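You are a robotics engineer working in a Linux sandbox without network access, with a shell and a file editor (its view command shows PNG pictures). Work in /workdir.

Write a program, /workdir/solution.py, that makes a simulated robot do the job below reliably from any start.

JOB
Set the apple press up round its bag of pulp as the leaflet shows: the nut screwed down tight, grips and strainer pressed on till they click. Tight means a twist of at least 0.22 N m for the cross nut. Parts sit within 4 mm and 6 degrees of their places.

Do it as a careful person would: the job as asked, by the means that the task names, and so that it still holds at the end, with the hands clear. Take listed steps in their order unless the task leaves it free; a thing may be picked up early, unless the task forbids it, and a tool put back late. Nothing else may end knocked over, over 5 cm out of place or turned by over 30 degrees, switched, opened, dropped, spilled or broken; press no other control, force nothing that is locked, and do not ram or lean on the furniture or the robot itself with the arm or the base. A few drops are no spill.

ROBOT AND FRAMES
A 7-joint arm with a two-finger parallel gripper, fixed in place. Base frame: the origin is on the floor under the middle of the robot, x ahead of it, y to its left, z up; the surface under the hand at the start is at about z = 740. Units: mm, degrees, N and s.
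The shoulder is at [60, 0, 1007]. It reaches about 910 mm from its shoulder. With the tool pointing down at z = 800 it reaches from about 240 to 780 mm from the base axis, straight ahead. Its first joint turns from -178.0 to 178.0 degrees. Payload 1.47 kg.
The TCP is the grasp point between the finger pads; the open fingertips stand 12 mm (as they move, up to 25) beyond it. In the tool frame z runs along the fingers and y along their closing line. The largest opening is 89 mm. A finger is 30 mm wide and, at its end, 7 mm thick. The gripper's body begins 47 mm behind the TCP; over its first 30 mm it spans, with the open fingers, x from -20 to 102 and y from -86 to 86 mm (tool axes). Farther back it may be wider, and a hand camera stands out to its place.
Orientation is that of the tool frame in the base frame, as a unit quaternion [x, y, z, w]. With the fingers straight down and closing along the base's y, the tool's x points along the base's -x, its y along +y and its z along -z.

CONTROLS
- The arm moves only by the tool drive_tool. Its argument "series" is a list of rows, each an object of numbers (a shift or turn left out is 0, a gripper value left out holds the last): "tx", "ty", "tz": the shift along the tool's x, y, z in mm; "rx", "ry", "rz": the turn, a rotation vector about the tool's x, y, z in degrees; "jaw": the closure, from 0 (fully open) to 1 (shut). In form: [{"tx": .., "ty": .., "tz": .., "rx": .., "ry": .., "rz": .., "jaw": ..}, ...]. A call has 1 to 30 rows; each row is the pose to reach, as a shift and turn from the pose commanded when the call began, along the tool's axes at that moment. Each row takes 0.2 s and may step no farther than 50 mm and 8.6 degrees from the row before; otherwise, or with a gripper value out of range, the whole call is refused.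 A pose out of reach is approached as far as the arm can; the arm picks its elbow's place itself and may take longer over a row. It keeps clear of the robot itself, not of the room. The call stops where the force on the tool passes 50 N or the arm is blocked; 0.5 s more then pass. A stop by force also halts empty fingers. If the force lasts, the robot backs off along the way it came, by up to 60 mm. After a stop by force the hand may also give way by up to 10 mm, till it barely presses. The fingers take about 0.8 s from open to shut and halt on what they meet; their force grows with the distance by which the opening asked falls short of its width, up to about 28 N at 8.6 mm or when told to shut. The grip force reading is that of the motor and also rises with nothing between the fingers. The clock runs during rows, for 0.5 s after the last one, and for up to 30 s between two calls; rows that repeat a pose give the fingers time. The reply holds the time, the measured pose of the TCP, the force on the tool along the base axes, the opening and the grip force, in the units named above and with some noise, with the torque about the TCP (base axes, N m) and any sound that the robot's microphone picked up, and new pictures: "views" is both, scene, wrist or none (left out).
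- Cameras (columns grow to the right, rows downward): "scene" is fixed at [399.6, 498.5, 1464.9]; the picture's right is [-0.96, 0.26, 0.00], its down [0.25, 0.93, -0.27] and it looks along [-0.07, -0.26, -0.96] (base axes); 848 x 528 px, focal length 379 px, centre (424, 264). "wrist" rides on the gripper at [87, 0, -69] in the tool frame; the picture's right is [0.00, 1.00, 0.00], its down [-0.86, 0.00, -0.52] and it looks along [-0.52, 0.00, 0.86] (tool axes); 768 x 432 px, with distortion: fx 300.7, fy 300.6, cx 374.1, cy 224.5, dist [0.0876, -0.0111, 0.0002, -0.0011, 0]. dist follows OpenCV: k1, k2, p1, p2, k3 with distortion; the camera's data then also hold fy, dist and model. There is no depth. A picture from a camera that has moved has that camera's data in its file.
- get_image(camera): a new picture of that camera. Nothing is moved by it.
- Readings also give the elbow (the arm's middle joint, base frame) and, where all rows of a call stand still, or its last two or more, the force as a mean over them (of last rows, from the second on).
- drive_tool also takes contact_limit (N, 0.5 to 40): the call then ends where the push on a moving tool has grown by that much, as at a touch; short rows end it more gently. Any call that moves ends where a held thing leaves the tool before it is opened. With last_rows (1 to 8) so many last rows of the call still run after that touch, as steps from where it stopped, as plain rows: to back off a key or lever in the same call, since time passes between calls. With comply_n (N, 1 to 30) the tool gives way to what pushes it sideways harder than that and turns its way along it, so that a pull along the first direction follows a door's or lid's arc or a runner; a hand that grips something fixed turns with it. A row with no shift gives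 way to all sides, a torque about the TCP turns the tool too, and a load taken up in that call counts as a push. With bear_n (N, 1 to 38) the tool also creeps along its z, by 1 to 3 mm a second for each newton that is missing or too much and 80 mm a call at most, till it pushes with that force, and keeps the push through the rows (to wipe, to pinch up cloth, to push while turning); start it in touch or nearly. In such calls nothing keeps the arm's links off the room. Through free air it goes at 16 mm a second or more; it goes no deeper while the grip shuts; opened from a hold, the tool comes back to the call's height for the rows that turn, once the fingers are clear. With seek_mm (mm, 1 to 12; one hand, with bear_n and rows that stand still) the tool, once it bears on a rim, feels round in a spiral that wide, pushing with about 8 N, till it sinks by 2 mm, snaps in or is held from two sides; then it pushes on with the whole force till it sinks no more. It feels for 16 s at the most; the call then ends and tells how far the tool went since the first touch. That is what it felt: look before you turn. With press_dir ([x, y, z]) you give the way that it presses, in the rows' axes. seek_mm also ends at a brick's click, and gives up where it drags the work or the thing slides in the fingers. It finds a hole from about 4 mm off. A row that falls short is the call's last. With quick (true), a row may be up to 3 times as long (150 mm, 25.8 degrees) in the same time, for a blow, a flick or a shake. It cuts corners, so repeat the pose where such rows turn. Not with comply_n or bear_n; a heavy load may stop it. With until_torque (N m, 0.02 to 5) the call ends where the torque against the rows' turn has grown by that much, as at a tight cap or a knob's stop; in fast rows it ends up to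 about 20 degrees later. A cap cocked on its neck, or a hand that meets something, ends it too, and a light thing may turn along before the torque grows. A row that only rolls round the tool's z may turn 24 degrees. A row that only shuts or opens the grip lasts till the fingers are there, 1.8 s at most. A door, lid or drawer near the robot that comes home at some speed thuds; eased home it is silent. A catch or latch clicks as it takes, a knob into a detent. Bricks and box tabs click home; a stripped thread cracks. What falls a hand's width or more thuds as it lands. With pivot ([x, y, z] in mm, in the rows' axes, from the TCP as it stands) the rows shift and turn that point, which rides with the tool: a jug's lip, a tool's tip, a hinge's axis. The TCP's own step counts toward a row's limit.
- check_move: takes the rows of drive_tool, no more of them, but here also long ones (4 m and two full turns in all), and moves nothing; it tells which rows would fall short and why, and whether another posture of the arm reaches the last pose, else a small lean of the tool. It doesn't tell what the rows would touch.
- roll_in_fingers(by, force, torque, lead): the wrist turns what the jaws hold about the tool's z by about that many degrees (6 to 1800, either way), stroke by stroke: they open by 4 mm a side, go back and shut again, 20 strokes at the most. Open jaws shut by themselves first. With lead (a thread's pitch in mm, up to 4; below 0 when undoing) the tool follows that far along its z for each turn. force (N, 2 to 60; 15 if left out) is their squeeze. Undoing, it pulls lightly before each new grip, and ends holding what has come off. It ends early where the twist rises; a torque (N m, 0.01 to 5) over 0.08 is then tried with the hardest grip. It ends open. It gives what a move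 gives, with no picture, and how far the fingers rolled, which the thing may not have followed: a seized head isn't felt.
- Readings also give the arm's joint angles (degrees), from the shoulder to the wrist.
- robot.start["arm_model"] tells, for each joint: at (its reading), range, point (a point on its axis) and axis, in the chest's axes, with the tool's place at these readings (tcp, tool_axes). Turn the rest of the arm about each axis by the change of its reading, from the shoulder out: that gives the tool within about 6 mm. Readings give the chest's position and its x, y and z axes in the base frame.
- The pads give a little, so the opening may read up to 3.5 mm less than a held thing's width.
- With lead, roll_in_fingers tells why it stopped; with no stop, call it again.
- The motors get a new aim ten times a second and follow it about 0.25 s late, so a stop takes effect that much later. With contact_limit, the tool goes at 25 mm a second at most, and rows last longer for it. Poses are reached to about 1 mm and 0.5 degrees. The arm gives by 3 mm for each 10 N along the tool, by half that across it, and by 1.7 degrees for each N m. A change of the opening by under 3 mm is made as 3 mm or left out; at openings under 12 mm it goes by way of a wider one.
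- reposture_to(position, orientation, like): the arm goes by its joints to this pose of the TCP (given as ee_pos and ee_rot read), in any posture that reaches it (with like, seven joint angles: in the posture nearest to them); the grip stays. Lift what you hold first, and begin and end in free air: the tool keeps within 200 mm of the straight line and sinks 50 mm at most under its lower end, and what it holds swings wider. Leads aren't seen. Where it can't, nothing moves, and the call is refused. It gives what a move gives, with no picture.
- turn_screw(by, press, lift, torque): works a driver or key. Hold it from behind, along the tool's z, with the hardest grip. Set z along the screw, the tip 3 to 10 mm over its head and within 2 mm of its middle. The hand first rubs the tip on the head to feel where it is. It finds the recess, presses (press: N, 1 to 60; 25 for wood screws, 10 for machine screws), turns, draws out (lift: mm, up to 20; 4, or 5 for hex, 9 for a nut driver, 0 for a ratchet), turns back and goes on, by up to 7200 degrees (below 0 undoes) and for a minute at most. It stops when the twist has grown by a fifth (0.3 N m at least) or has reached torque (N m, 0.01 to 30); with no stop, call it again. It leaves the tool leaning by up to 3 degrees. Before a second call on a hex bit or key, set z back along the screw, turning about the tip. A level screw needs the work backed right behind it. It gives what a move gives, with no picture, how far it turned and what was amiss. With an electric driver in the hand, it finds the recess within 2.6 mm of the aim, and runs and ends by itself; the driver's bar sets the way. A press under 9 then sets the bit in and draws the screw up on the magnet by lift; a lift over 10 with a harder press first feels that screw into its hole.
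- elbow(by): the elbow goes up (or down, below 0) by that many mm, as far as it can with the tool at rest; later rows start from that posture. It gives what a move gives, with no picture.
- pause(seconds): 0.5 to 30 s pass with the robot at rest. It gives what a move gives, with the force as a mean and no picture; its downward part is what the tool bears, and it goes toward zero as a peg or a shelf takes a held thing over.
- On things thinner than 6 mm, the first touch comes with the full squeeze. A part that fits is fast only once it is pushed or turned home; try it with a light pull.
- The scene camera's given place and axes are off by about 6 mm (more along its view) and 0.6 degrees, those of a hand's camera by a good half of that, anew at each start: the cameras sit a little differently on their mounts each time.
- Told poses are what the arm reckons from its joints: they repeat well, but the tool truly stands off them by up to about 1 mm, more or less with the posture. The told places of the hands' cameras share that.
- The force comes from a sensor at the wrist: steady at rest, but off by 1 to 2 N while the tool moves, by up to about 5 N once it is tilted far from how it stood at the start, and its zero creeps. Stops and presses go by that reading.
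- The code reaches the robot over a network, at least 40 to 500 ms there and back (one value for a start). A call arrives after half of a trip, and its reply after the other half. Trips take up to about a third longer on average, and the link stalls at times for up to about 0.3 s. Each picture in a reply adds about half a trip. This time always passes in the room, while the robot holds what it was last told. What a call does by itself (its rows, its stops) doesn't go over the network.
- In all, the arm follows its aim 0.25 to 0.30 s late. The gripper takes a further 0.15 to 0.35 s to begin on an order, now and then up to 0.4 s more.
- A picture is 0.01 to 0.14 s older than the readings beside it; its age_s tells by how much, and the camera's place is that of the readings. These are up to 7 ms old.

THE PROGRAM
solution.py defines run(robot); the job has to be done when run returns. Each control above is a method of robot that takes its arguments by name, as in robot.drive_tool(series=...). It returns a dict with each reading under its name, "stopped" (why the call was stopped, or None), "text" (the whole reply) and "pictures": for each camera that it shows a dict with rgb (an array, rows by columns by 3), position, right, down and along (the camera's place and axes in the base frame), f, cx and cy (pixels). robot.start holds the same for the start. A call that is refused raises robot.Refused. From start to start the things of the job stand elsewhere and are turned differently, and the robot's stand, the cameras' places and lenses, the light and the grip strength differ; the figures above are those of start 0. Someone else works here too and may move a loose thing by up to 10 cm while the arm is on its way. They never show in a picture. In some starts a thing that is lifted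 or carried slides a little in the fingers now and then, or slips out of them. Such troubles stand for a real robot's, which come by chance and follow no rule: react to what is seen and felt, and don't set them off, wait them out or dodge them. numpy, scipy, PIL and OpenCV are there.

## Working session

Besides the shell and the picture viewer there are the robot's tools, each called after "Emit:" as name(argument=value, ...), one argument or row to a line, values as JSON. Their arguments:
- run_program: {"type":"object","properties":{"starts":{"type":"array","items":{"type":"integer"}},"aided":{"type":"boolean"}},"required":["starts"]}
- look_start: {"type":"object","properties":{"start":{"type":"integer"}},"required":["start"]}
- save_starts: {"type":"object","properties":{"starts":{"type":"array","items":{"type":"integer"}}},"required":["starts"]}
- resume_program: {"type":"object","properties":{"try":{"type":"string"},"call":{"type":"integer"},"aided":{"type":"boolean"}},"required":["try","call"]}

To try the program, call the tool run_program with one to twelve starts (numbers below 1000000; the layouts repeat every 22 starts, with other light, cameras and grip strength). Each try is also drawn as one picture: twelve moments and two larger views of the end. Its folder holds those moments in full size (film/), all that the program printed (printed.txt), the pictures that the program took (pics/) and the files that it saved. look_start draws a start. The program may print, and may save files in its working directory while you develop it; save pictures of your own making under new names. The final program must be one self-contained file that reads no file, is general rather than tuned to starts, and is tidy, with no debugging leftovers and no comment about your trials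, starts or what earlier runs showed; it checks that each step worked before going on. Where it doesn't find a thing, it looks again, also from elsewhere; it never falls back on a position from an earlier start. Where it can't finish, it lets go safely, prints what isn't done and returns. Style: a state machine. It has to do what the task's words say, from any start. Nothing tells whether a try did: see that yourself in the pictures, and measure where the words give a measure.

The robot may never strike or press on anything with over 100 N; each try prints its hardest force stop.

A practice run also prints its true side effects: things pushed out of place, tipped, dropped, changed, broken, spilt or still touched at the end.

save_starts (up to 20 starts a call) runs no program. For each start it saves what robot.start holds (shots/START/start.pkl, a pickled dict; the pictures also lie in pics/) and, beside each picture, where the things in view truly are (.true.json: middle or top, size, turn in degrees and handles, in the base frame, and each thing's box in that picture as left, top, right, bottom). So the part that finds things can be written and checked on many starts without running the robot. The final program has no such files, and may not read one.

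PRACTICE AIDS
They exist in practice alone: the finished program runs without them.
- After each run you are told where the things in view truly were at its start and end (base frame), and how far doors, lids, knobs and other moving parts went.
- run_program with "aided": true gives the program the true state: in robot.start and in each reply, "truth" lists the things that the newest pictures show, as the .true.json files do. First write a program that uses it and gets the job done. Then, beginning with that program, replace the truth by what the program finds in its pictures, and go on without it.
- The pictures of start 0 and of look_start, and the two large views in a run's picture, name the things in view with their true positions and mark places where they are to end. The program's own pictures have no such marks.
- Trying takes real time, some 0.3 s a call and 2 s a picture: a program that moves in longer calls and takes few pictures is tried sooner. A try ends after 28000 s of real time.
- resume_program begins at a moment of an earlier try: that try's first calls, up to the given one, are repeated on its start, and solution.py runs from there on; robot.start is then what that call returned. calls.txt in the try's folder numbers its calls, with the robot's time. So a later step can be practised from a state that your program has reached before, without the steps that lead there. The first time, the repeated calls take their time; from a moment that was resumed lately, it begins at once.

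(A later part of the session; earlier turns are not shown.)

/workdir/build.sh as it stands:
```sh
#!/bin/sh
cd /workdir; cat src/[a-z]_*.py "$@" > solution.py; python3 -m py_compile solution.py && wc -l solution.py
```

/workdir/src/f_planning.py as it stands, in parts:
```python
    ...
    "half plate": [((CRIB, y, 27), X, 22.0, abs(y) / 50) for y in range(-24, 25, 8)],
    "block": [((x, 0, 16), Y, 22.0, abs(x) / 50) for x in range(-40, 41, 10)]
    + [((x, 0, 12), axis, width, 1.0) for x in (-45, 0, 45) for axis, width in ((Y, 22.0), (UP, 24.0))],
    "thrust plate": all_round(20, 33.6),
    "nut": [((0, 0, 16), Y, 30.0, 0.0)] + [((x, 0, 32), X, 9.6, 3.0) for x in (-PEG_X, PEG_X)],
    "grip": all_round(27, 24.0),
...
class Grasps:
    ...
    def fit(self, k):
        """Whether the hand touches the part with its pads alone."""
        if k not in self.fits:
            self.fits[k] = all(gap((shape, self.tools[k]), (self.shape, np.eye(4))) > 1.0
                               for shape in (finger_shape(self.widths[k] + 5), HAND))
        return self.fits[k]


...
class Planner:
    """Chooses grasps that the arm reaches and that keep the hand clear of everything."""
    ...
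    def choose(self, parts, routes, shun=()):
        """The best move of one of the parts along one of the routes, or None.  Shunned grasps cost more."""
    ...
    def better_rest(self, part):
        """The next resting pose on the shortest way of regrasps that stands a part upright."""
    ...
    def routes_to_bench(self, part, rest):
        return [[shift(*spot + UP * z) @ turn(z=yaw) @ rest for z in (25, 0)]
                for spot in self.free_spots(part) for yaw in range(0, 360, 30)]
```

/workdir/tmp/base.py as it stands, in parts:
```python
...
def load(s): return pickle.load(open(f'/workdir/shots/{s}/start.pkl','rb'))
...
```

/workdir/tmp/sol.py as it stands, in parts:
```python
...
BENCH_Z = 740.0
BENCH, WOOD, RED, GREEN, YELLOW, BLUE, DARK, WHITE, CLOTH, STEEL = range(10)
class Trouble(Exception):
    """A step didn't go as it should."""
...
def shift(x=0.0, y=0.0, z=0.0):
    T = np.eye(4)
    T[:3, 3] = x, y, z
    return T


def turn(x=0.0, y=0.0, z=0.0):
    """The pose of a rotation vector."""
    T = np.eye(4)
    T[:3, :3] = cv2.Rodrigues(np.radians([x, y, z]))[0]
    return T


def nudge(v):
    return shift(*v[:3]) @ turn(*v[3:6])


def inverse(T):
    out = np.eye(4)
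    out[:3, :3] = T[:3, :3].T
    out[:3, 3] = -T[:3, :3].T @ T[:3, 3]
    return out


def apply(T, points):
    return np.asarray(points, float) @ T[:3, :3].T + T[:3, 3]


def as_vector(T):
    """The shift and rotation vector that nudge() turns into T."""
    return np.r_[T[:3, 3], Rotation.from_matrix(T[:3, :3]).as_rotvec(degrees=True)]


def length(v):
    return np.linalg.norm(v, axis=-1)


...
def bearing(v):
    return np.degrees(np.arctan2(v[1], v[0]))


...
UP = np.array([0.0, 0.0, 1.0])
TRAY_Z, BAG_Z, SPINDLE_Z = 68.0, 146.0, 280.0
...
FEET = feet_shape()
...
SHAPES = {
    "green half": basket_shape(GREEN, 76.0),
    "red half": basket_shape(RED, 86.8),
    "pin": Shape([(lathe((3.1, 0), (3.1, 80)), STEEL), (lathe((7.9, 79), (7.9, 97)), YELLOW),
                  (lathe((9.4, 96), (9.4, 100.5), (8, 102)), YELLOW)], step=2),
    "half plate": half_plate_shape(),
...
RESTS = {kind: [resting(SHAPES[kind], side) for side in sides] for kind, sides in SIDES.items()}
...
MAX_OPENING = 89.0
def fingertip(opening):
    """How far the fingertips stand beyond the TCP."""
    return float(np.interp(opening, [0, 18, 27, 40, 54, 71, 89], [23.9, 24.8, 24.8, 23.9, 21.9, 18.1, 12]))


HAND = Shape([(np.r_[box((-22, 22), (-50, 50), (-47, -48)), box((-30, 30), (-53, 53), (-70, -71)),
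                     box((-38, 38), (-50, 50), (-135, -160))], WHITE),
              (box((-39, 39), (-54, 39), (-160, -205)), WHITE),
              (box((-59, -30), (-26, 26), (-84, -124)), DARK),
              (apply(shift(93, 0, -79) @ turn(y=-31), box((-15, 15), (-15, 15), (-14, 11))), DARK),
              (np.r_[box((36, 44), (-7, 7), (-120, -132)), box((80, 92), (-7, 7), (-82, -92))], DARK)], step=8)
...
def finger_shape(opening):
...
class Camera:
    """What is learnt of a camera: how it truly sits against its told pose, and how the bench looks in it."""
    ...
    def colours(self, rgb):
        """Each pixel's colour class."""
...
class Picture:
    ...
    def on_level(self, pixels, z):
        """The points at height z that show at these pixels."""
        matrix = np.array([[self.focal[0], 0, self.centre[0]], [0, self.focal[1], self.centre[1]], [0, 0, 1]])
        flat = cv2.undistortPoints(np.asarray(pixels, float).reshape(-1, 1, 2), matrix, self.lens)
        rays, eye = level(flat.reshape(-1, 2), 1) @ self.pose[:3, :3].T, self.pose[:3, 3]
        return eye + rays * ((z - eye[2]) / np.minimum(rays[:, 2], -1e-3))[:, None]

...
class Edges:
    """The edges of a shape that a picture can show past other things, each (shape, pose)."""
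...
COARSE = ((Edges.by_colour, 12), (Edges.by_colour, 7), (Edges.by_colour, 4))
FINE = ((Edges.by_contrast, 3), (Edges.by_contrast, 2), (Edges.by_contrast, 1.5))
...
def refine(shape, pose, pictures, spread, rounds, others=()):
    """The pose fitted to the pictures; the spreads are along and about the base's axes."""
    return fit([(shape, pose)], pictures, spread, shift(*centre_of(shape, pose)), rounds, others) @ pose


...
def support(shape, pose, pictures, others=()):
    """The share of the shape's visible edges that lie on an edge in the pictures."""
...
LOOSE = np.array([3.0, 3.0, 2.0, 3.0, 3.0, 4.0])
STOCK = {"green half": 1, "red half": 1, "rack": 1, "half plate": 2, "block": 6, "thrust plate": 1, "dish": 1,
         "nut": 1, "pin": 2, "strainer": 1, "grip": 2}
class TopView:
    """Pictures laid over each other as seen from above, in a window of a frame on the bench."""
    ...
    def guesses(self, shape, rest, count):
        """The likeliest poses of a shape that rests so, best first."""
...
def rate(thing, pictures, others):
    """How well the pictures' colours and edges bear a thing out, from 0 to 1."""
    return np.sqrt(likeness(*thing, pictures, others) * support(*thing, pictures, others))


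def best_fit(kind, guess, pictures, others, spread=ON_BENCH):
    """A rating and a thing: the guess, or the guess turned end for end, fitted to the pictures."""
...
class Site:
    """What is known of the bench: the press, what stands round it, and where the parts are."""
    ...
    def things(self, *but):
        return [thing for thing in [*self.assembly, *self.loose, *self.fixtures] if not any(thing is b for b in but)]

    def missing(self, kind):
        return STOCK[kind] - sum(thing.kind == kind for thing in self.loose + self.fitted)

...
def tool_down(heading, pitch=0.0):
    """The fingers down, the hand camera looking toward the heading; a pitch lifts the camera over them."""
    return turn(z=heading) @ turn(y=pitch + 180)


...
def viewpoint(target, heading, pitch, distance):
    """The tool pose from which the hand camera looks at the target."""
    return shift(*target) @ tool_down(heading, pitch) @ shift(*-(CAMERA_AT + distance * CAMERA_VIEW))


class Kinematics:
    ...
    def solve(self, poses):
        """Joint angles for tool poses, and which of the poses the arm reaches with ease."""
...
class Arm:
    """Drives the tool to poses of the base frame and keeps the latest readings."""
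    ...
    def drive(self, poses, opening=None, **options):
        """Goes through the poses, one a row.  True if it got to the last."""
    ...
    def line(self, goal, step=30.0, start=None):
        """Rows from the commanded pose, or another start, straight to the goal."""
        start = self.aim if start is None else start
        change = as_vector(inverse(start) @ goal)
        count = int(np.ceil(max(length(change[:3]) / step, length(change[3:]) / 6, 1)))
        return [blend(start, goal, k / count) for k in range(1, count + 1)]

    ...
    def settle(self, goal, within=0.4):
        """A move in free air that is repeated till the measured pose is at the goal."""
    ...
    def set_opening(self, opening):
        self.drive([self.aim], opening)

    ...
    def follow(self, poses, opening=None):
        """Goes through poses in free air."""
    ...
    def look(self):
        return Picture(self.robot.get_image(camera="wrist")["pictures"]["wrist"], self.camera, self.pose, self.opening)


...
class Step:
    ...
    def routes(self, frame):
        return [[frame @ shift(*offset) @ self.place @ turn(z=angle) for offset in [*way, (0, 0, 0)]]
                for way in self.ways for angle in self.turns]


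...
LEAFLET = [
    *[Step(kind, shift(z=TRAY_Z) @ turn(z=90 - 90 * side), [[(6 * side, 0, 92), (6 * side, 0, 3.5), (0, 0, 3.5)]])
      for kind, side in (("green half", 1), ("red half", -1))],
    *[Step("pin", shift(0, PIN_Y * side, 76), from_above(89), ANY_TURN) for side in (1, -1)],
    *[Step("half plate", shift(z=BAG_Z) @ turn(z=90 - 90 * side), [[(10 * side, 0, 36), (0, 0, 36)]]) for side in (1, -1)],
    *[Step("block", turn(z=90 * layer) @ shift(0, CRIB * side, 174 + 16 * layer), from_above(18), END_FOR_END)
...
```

```bash
cd /workdir && python3 - <<'E'
p='src/f_planning.py';s=open(p).read()
s=s.replace("((x, 0, 32), X, 9.6, 3.0)","((x, 0, 34.5), X, 9.6, 3.0)")
s=s.replace("Y, 22.0, abs(x) / 50) for x in range(-40, 41, 10)]","Y, 22.0, abs(x) / 25) for x in range(-40, 41, 10)]")
s=s.replace("axis, width, 1.0) for x in (-45, 0, 45)","axis, width, 3.0) for x in (-45, 0, 45)")
open(p,'w').write(s)
E
cat > src/h_job.py <<'E'


# ---------------------------------------------------------------- the job

IN_HAND = np.array([2.0, 0.5, 2.0, 1.0, 3.0, 0.7])
NEAR_PRESS = np.array([2.0, 2.0, 1.0, 0.15, 0.15, 0.3])
WIDE = ((Edges.by_contrast, 6), (Edges.by_contrast, 4))


class Job:
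    """A state machine: each state is a method that returns the next state."""
    TRIES = 7

    def __init__(self, robot):
        self.robot, self.arm = robot, Arm(robot)
        self.site = self.planner = self.move = None
        self.steps, self.tries, self.shunned = list(LEAFLET), 0, []
        self.held, self.hold = None, None
        self.drift = np.eye(4)

    def run(self):
        state = self.survey
        while state:
            try:
                state = state()
            except (Trouble, self.robot.Refused) as trouble:
                print(f"{self.steps[0].kind}: {trouble}")
                state = self.recover

    # ---- moving and looking

    def travel(self, goal, opening=None):
        """Carries the hand and what it holds over everything on the bench to a pose."""
        points = [finger_shape(0).corners, HAND.corners]
        if self.held:
            points.append(apply(self.hold, self.held.shape.corners))
        hang = max(-(np.vstack(points) @ pose[2, :3]).min() for pose in (self.arm.aim, goal))
        self.arm.travel(goal, BENCH_Z + SPINDLE_Z + 65 + hang, opening)

    def views_of(self, point, sides, distance):
        """Pictures of a point from these sides of the way to it, as far as the arm gets there."""
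        pictures, way = [], bearing(point - self.arm.kinematics.shoulder)
        for side in sides:
            views = [viewpoint(point, way + side, pitch, distance) for pitch in (31 if side == 180 else 0, 15, 40, 52)]
            for view in np.array(views)[self.arm.kinematics.solve(views)[1]][:1]:
                self.travel(view, MAX_OPENING)
                pictures.append(self.arm.look())
        return pictures

    def sweep(self, aside=0.0):
        """Pictures of the whole bench, which the scene camera tells the direction of."""
        arm, shoulder = self.arm, self.arm.kinematics.shoulder
        scene = Picture(self.robot.start["pictures"]["scene"], Camera())
        bench = scene.on_level(np.argwhere(scene.colours[::4, ::4] == BENCH)[:, ::-1] * 4, BENCH_Z) - shoulder
        ways = bearing(bench[length(bench[:, :2]) < 900].T)
        ways = (np.mean(np.percentile(ways, [2, 98])) if len(ways) > 50 else 0) + aside + np.arange(-60, 61, 30)
        pictures = []
        for way in ways if bearing(arm.pose[:3, 3] - shoulder) < ways.mean() else ways[::-1]:
            self.travel(shift(*shoulder[:2]) @ turn(z=way) @ shift(390, 0, BENCH_Z + 430) @ tool_down(180, 38), MAX_OPENING)
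            pictures.append(arm.look())
        return pictures

    def read_hold(self, picture, rounds):
        """Measures how the part sits in the fingers."""
        part, tool, others = self.held, self.arm.pose, self.seen_things(self.held)
        pads, rated = tool @ shift(z=fingertip(self.move.width) - 8), []
        slips = [np.zeros(6)] + [np.array([x, 0, z, 0, angle, 0]) for x, z, angle in
                                 ((0, 5, 0), (0, 0, 9), (0, 0, -9), (6, 0, 0), (-6, 0, 0), (0, 0, 20), (0, 0, -20))]
        for slip in slips:
            guess = pads @ nudge(slip) @ inverse(pads) @ tool @ self.hold
            pose = fit([(part.shape, guess)], [picture], IN_HAND, pads, rounds, others) @ guess
            rated.append((support(part.shape, pose, [picture], others), pose))
            if rated[0][0] > 0.55:
                break
        rating, part.pose = max(rated, key=lambda pair: pair[0])
        self.log("hold", rating, as_vector(inverse(pads) @ part.pose @ inverse(self.hold) @ inverse(tool) @ pads))
        self.hold = inverse(tool) @ part.pose

    def seen_things(self, *but):
        """The things of the site where the latest picture of the press has them."""
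        return [(shape, self.drift @ pose) for shape, pose in self.site.things(*but)]

    def read_press(self, picture, others=()):
        """Measures how far the press stands from where the arm, in this posture, takes it to be."""
        self.drift = fit(self.site.assembly, [picture], NEAR_PRESS, self.site.press.pose @ shift(z=BAG_Z),
                         WIDE[1:] + FINE, others)
        frame = self.site.press.pose @ shift(z=BAG_Z)
        self.log("press", as_vector(inverse(frame) @ self.drift @ frame))

    def log(self, *values):
        pass

    # ---- states

    def survey(self):
        arm, sweep = self.arm, self.sweep(15 * (self.tries % 3) * (-1) ** self.tries)
        view = TopView(sweep, shift(z=BENCH_Z), (-100, -700), (800, 700))
        rated = [best_fit("press", guess, sweep, []) for guess in view.guesses(SHAPES["press"], np.eye(4), 3)]
        rating, press = max(rated, key=lambda pair: pair[0], default=(0, None))
        if rating < 0.3:
            raise Trouble("the press isn't in view")
        pictures = sweep + self.views_of(apply(press.pose, 90 * UP), (180, 265, 95, 20), 370)
        press.pose = fit([press], pictures, (6, 6, 2, 0, 0, 3), press.pose, COARSE[1:] + FINE + FINE, camera=arm.camera) @ press.pose
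        if rate(press, pictures, []) < 0.55:
            raise Trouble("the press isn't seen well")
        self.site = Site(press, pictures, arm.kinematics.shoulder)
        self.site.search(STOCK, pictures)
        self.planner, self.tries = Planner(self.site, arm.kinematics), 0
        self.log("survey", as_vector(press.pose), as_vector(arm.camera.mount), [k for k in STOCK if self.site.missing(k)])
        return self.plan

    def plan(self):
        if not self.steps:
            return self.finish
        step, planner = self.steps[0], self.planner
        parts = [thing for thing in self.site.loose if thing.kind == step.kind]
        if not parts:
            return self.search
        upright = [part for part in parts if part.pose[2, 2] > 0.9]
        self.move = planner.choose(upright, step.routes(self.frame_of(step)), self.shunned) if upright else None
        self.on_bench = self.move is None
        for part in parts:
            lying = max(RESTS[part.kind], key=lambda rest: rest[2, :3] @ part.pose[2, :3])
            for rest in (planner.better_rest(part), lying) if self.move is None else ():
                self.move = self.move or planner.choose([part], planner.routes_to_bench(part, rest), self.shunned)
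        if self.move is None:
            self.site.loose = [thing for thing in self.site.loose if thing.kind != step.kind]
            raise Trouble("no grasp fits")
        self.log("plan", step.kind, self.on_bench, self.move.cost, self.move.part.centre, apply(self.move.tool, [0, 0, fingertip(self.move.width)]), self.move.tool[2, [0, 2]])
        return self.approach

    def frame_of(self, step):
        """The pose of what a step's part goes on."""
        if step.kind == "grip":
            return next(thing.pose for thing in self.site.fitted if thing.kind == "nut")
        return self.site.press.pose

    def search(self):
        kind = self.steps[0].kind
        pictures = self.sweep(15 * (self.tries % 3) * (-1) ** self.tries)
        self.site.search(STOCK, pictures)
        self.site.search([kind], pictures, every_side=True)
        if not any(thing.kind == kind for thing in self.site.loose):
            raise Trouble("it isn't in view")
        return self.plan

    def approach(self):
        move, site = self.move, self.site
        part, grasp = move.part, move.part.pose @ move.tool
        self.travel(shift(z=max(55, site.bench_z + 150 - grasp[2, 3])) @ grasp, move.width + 14)
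        picture = self.arm.look()
        rating, seen = best_fit(part.kind, part.pose, [picture], site.things(part))
        self.log("seen", rating, seen.centre - part.centre)
        if rating < Site.LIKELY or seen.pose[:3, 2] @ part.pose[:3, 2] < 0.9:
            site.loose.remove(part)
            site.search([part.kind], [picture] + self.views_of(part.centre, (180, 110), 330), part.centre, True)
            return self.plan
        moved = length(seen.centre - part.centre)
        part.pose = seen.pose
        return self.grasp if moved < 9 else self.plan

    def grasp(self):
        arm, move = self.arm, self.move
        grasp = move.part.pose @ move.tool
        arm.settle(shift(z=42) @ grasp, 0.8)
        if not arm.move(grasp, 5, contact_limit=5):
            raise Trouble("the fingers met something on the way down")
        arm.set_opening(0)
        self.log("grasp", arm.opening, move.width, as_vector(inverse(grasp) @ arm.pose), arm.force)
        if not -4.5 < arm.opening - move.width < 2.5 or arm.opening < 0.6:
            raise Trouble("the fingers didn't close on it")
        self.held, self.hold = move.part, inverse(move.tool)
        arm.drive(arm.line(shift(z=12) @ grasp, 4))
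        arm.follow([shift(z=110) @ grasp])
        self.log("lifted", arm.opening, arm.force, arm.torque)
        self.check_hold()
        self.drift = np.eye(4)
        self.read_hold(arm.look(), COARSE[1:] + FINE)
        return self.carry

    def check_hold(self):
        if self.arm.opening < max(self.move.width - 5.5, 0.6):
            raise Trouble("it left the fingers")

    def carry(self):
        self.travel(shift(z=6) @ self.move.route[0] @ inverse(self.hold))
        self.check_hold()
        return self.line_up

    def tool_for(self, pose):
        """The tool's pose that has the held part at this pose of the site."""
        return self.drift @ pose @ inverse(self.hold)

    def line_up(self):
        arm, route = self.arm, self.move.route
        for k, pose in enumerate(route[:-1]):
            if k and not arm.move(self.tool_for(pose), 4, contact_limit=5):
                raise Trouble("it met something on the way in")
            for _ in range(3):
                arm.settle(self.tool_for(pose))
                self.check_hold()
                if k and k == len(route) - 2 and len(route) > 3:
                    break
                before, picture = self.tool_for(pose), arm.look()
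                self.read_hold(picture, FINE)
                if not self.on_bench:
                    self.read_press(picture, [self.held])
                change = as_vector(inverse(before) @ self.tool_for(pose))
                if length(change[:3]) < 3 and length(change[3:]) < 3:
                    break
            arm.settle(self.tool_for(pose))
        return self.lower

    def lower(self):
        arm, goal = self.arm, self.tool_for(self.move.route[-1])
        if arm.aim[2, 3] - goal[2, 3] < 7 or arm.move(shift(z=6) @ goal, 3, contact_limit=4):
            arm.move(shift(z=-5) @ goal, 1.2, contact_limit=3)
        height = arm.pose[2, 3] - goal[2, 3]
        self.log("lowered", height, arm.stopped, arm.force, (arm.pose - goal)[:2, 3])
        if height > 2.5:
            arm.move(self.tool_for(self.move.route[-2]), 8)
            self.tries += 1
            if self.tries > 3:
                raise Trouble("it doesn't go into its place")
            return self.line_up
        return self.release

    def release(self):
        arm, part = self.arm, self.held
        part.pose, self.held = inverse(self.drift) @ arm.pose @ self.hold, None
        arm.set_opening(self.move.width + 8)
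        arm.drive(arm.line(shift(z=15) @ arm.aim, 5) + arm.line(shift(z=70) @ arm.aim, 20, shift(z=15) @ arm.aim))
        return self.plan if self.on_bench else self.inspect

    def inspect(self):
        part, goal, picture = self.move.part, self.move.route[-1], self.arm.look()
        self.read_press(picture, [(part.shape, self.drift @ part.pose)])
        others = self.seen_things(part)
        pose = refine(part.shape, self.drift @ part.pose, [picture], LOOSE, WIDE[1:] + FINE, others)
        part.pose = inverse(self.drift) @ pose
        self.log("placed", support(part.shape, pose, [picture], others), as_vector(inverse(goal) @ part.pose))
        self.site.loose.remove(part)
        self.site.fitted.append(part)
        self.steps.pop(0)
        self.tries, self.shunned = 0, []
        return self.plan

    def recover(self):
        return None

    def finish(self):
        return None


def run(robot):
    Job(robot).run()
E
cat > dev/dbg.py <<'E'


# ================= dev only
import pickle, os, time
def _fmt(v):
    if isinstance(v,(float,np.floating)): return '%.2f'%v
    if isinstance(v,np.ndarray): return '['+' '.join('%.1f'%x if np.abs(v).max()>1.001 else '%.2f'%x for x in v.ravel())+']'
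    return str(v)
LOG=[];SHOTS=[];CALLS=[0]
def _out(s):
    with open('log.txt','a') as f: f.write(s+'\n')
def _log(self,*v): _out('   '+' '.join(_fmt(x) for x in v))
Job.log=_log
class Counting:
    def __init__(s,robot): s._r=robot;s.start=robot.start;s.Refused=robot.Refused;s.clock=0
    def __getattr__(s,name):
        f=getattr(s._r,name)
        def g(**k):
            CALLS[0]+=1
            try: r=f(**k)
            except s.Refused as e: _out(f'      REFUSED {name} {e}');raise
            s.clock=r.get('clock',s.clock)
            t=r['text']
            for key in r:
                if key not in KNOWN and r[key]: _out(f'      {name}.{key}: {str(r[key])[:300]}')
            if r.get('stopped') and 'contact_limit' not in k: _out(f'      STOP {name}: '+r['stopped'])
            return r
        return g
KNOWN={'stopped','text','taken','truth','pictures','clock','ee_pos','ee_rot','wrist_force','torque','width','grasp_force','joint angles','elbow','chest position','chest axes'}
def _state(job):
    ids={id(v):k for k,v in SHAPES.items()}
    d={k:v for k,v in job.__dict__.items() if k not in('robot','arm','planner','steps')}
    return dict(d=d,left=len(job.steps),camera=job.arm.camera,aim=job.arm.aim,calls=CALLS[0])
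class _P(pickle.Pickler):
    def persistent_id(s,o):
        if isinstance(o,Shape):
            for k,v in SHAPES.items():
                if v is o: return k
            if o is FEET: return 'feet'
        if isinstance(o,type) and o.__name__ in globals() and o.__module__==__name__: return 'class:'+o.__name__
class _U(pickle.Unpickler):
    def persistent_load(s,k): return globals()[k[6:]] if k.startswith('class:') else FEET if k=='feet' else SHAPES[k]
def _dump(o,name):
    with open(name,'wb') as f: _P(f,2).dump(o)
def _load(name): return _U(open(name,'rb')).load()
def _wrap_state(name):
    f=getattr(Job,name)
    def g(self):
        _out(f'{name} #{CALLS[0]} t{self.robot.clock:.0f} w{time.time()-T0:.0f}')
        if name in SAVE_AT and self.site:
            _dump(_state(self),f'st{CALLS[0]}.pkl')
            if STOP(self,name): return None
        try: return f(self)
        except Trouble as e: _out(f'   TROUBLE {e}');raise
    setattr(Job,name,g)
_look=Arm.look
def _look2(self):
    p=_look(self);j=JOB[0]
    if j.site:
        _dump(dict(told=p.told,mount=p.camera.mount,tool=self.pose,opening=self.opening,focal=p.focal,centre=p.centre,lens=p.lens,
               rgb=cv2.imencode('.png',p.rgb.astype(np.uint8))[1],site=j.site,held=j.held,hold=j.hold,move=j.move,drift=j.drift),f'look{CALLS[0]}.pkl')
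    _out(f'      look {CALLS[0]}')
    return p
Arm.look=_look2
JOB=[None];T0=time.time();SAVE_AT=('plan','screw','press_home','finish','carry')
STOP=lambda job,name:False
RESUME=None;EXTRA=None
def run(robot):
    job=JOB[0]=Job(Counting(robot))
    for n in STATES:
        if hasattr(Job,n): _wrap_state(n)
    if RESUME:
        s=_load(RESUME[0]);job.__dict__.update(s['d']);job.steps=list(LEAFLET[len(LEAFLET)-s['left']:]);job.arm.camera=s['camera'];job.arm.aim=s['aim'];CALLS[0]=s['calls']
        job.planner=Planner(job.site,job.arm.kinematics);job.survey=getattr(job,RESUME[1])
    job.run()
    if EXTRA: EXTRA(job)
STATES='survey plan search approach grasp carry line_up lower release inspect recover finish screw press_home wiggle set_aside give_up engage check_all'.split()
E
cat > dev/x.py <<'E'
STOP=lambda job,name: job.steps[0].kind=='nut'
E
./build.sh dev/dbg.py dev/x.py
```

```text
1519 solution.py
```

Emit:
run_program(
  starts=[4],
)

```text
start 4: the program ran to its end; ended at 549 s after 330 calls; force stops 0; side effects: press block is still touched; picture: runs/009_start4/film.png
truly, at the start (base frame, mm): half plate middle [440.0, -324.0, 758.0], turned -90.0 degrees; half plate middle [566.0, -327.0, 758.0], turned -86.0 degrees; press block middle [269.0, -90.0, 752.0], turned -98.0 degrees; press block middle [286.0, -270.0, 752.0], turned -36.0 degrees; press block middle [308.0, -360.0, 752.0], turned 2.0 degrees; press block middle [279.0, -408.0, 752.0], turned -4.0 degrees; press block middle [364.0, -482.0, 752.0], turned 33.0 degrees; press block middle [324.0, -611.0, 752.0], turned -68.0 degrees; thrust plate middle [509.0, -507.0, 753.0], turned -91.0 degrees; blue juice dish middle [304.0, 116.0, 762.0], turned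 22.0 degrees; green basket half middle [662.0, 141.0, 792.0], turned -161.0 degrees; red basket half middle [435.0, 141.0, 792.0], turned 88.0 degrees; basket pin middle [449.0, 333.0, 795.0], turned -90.0 degrees; basket pin middle [504.0, 333.0, 795.0], turned -90.0 degrees; cross nut middle [280.0, 297.0, 755.0], turned -94.0 degrees; outlet strainer middle [395.0, 333.0, 791.0], turned -90.0 degrees
truly, at the end (base frame, mm): half plate middle [449.0, -101.0, 908.0], turned 91.0 degrees; half plate middle [523.0, -102.0, 908.0], turned -89.0 degrees; press block middle [269.0, -90.0, 752.0], turned -98.0 degrees; press block middle [286.0, -270.0, 752.0], turned -36.0 degrees; press block middle [308.0, -360.0, 752.0], turned 2.0 degrees; press block middle [279.0, -408.0, 752.0], turned -4.0 degrees; press block middle [486.0, -64.0, 946.0], turned -180.0 degrees; press block middle [324.0, -611.0, 752.0], turned -68.0 degrees; thrust plate middle [509.0, -507.0, 753.0], turned -91.0 degrees; blue juice dish middle [304.0, 116.0, 762.0], turned 22.0 degrees; green basket half middle [523.0, -101.0, 862.0], turned -90.0 degrees; red basket half middle [447.0, -101.0, 862.0], turned 90.0 degrees; basket pin middle [485.0, -201.0, 868.0], turned 135.0 degrees; basket pin middle [485.0, -3.0, 868.0], turned -30.0 degrees; cross nut middle [280.0, 297.0, 755.0], turned -94.0 degrees; yellow grip middle [599.0, -518.0, 752.0], turned -57.0 degrees
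block: it doesn't go into its place
```

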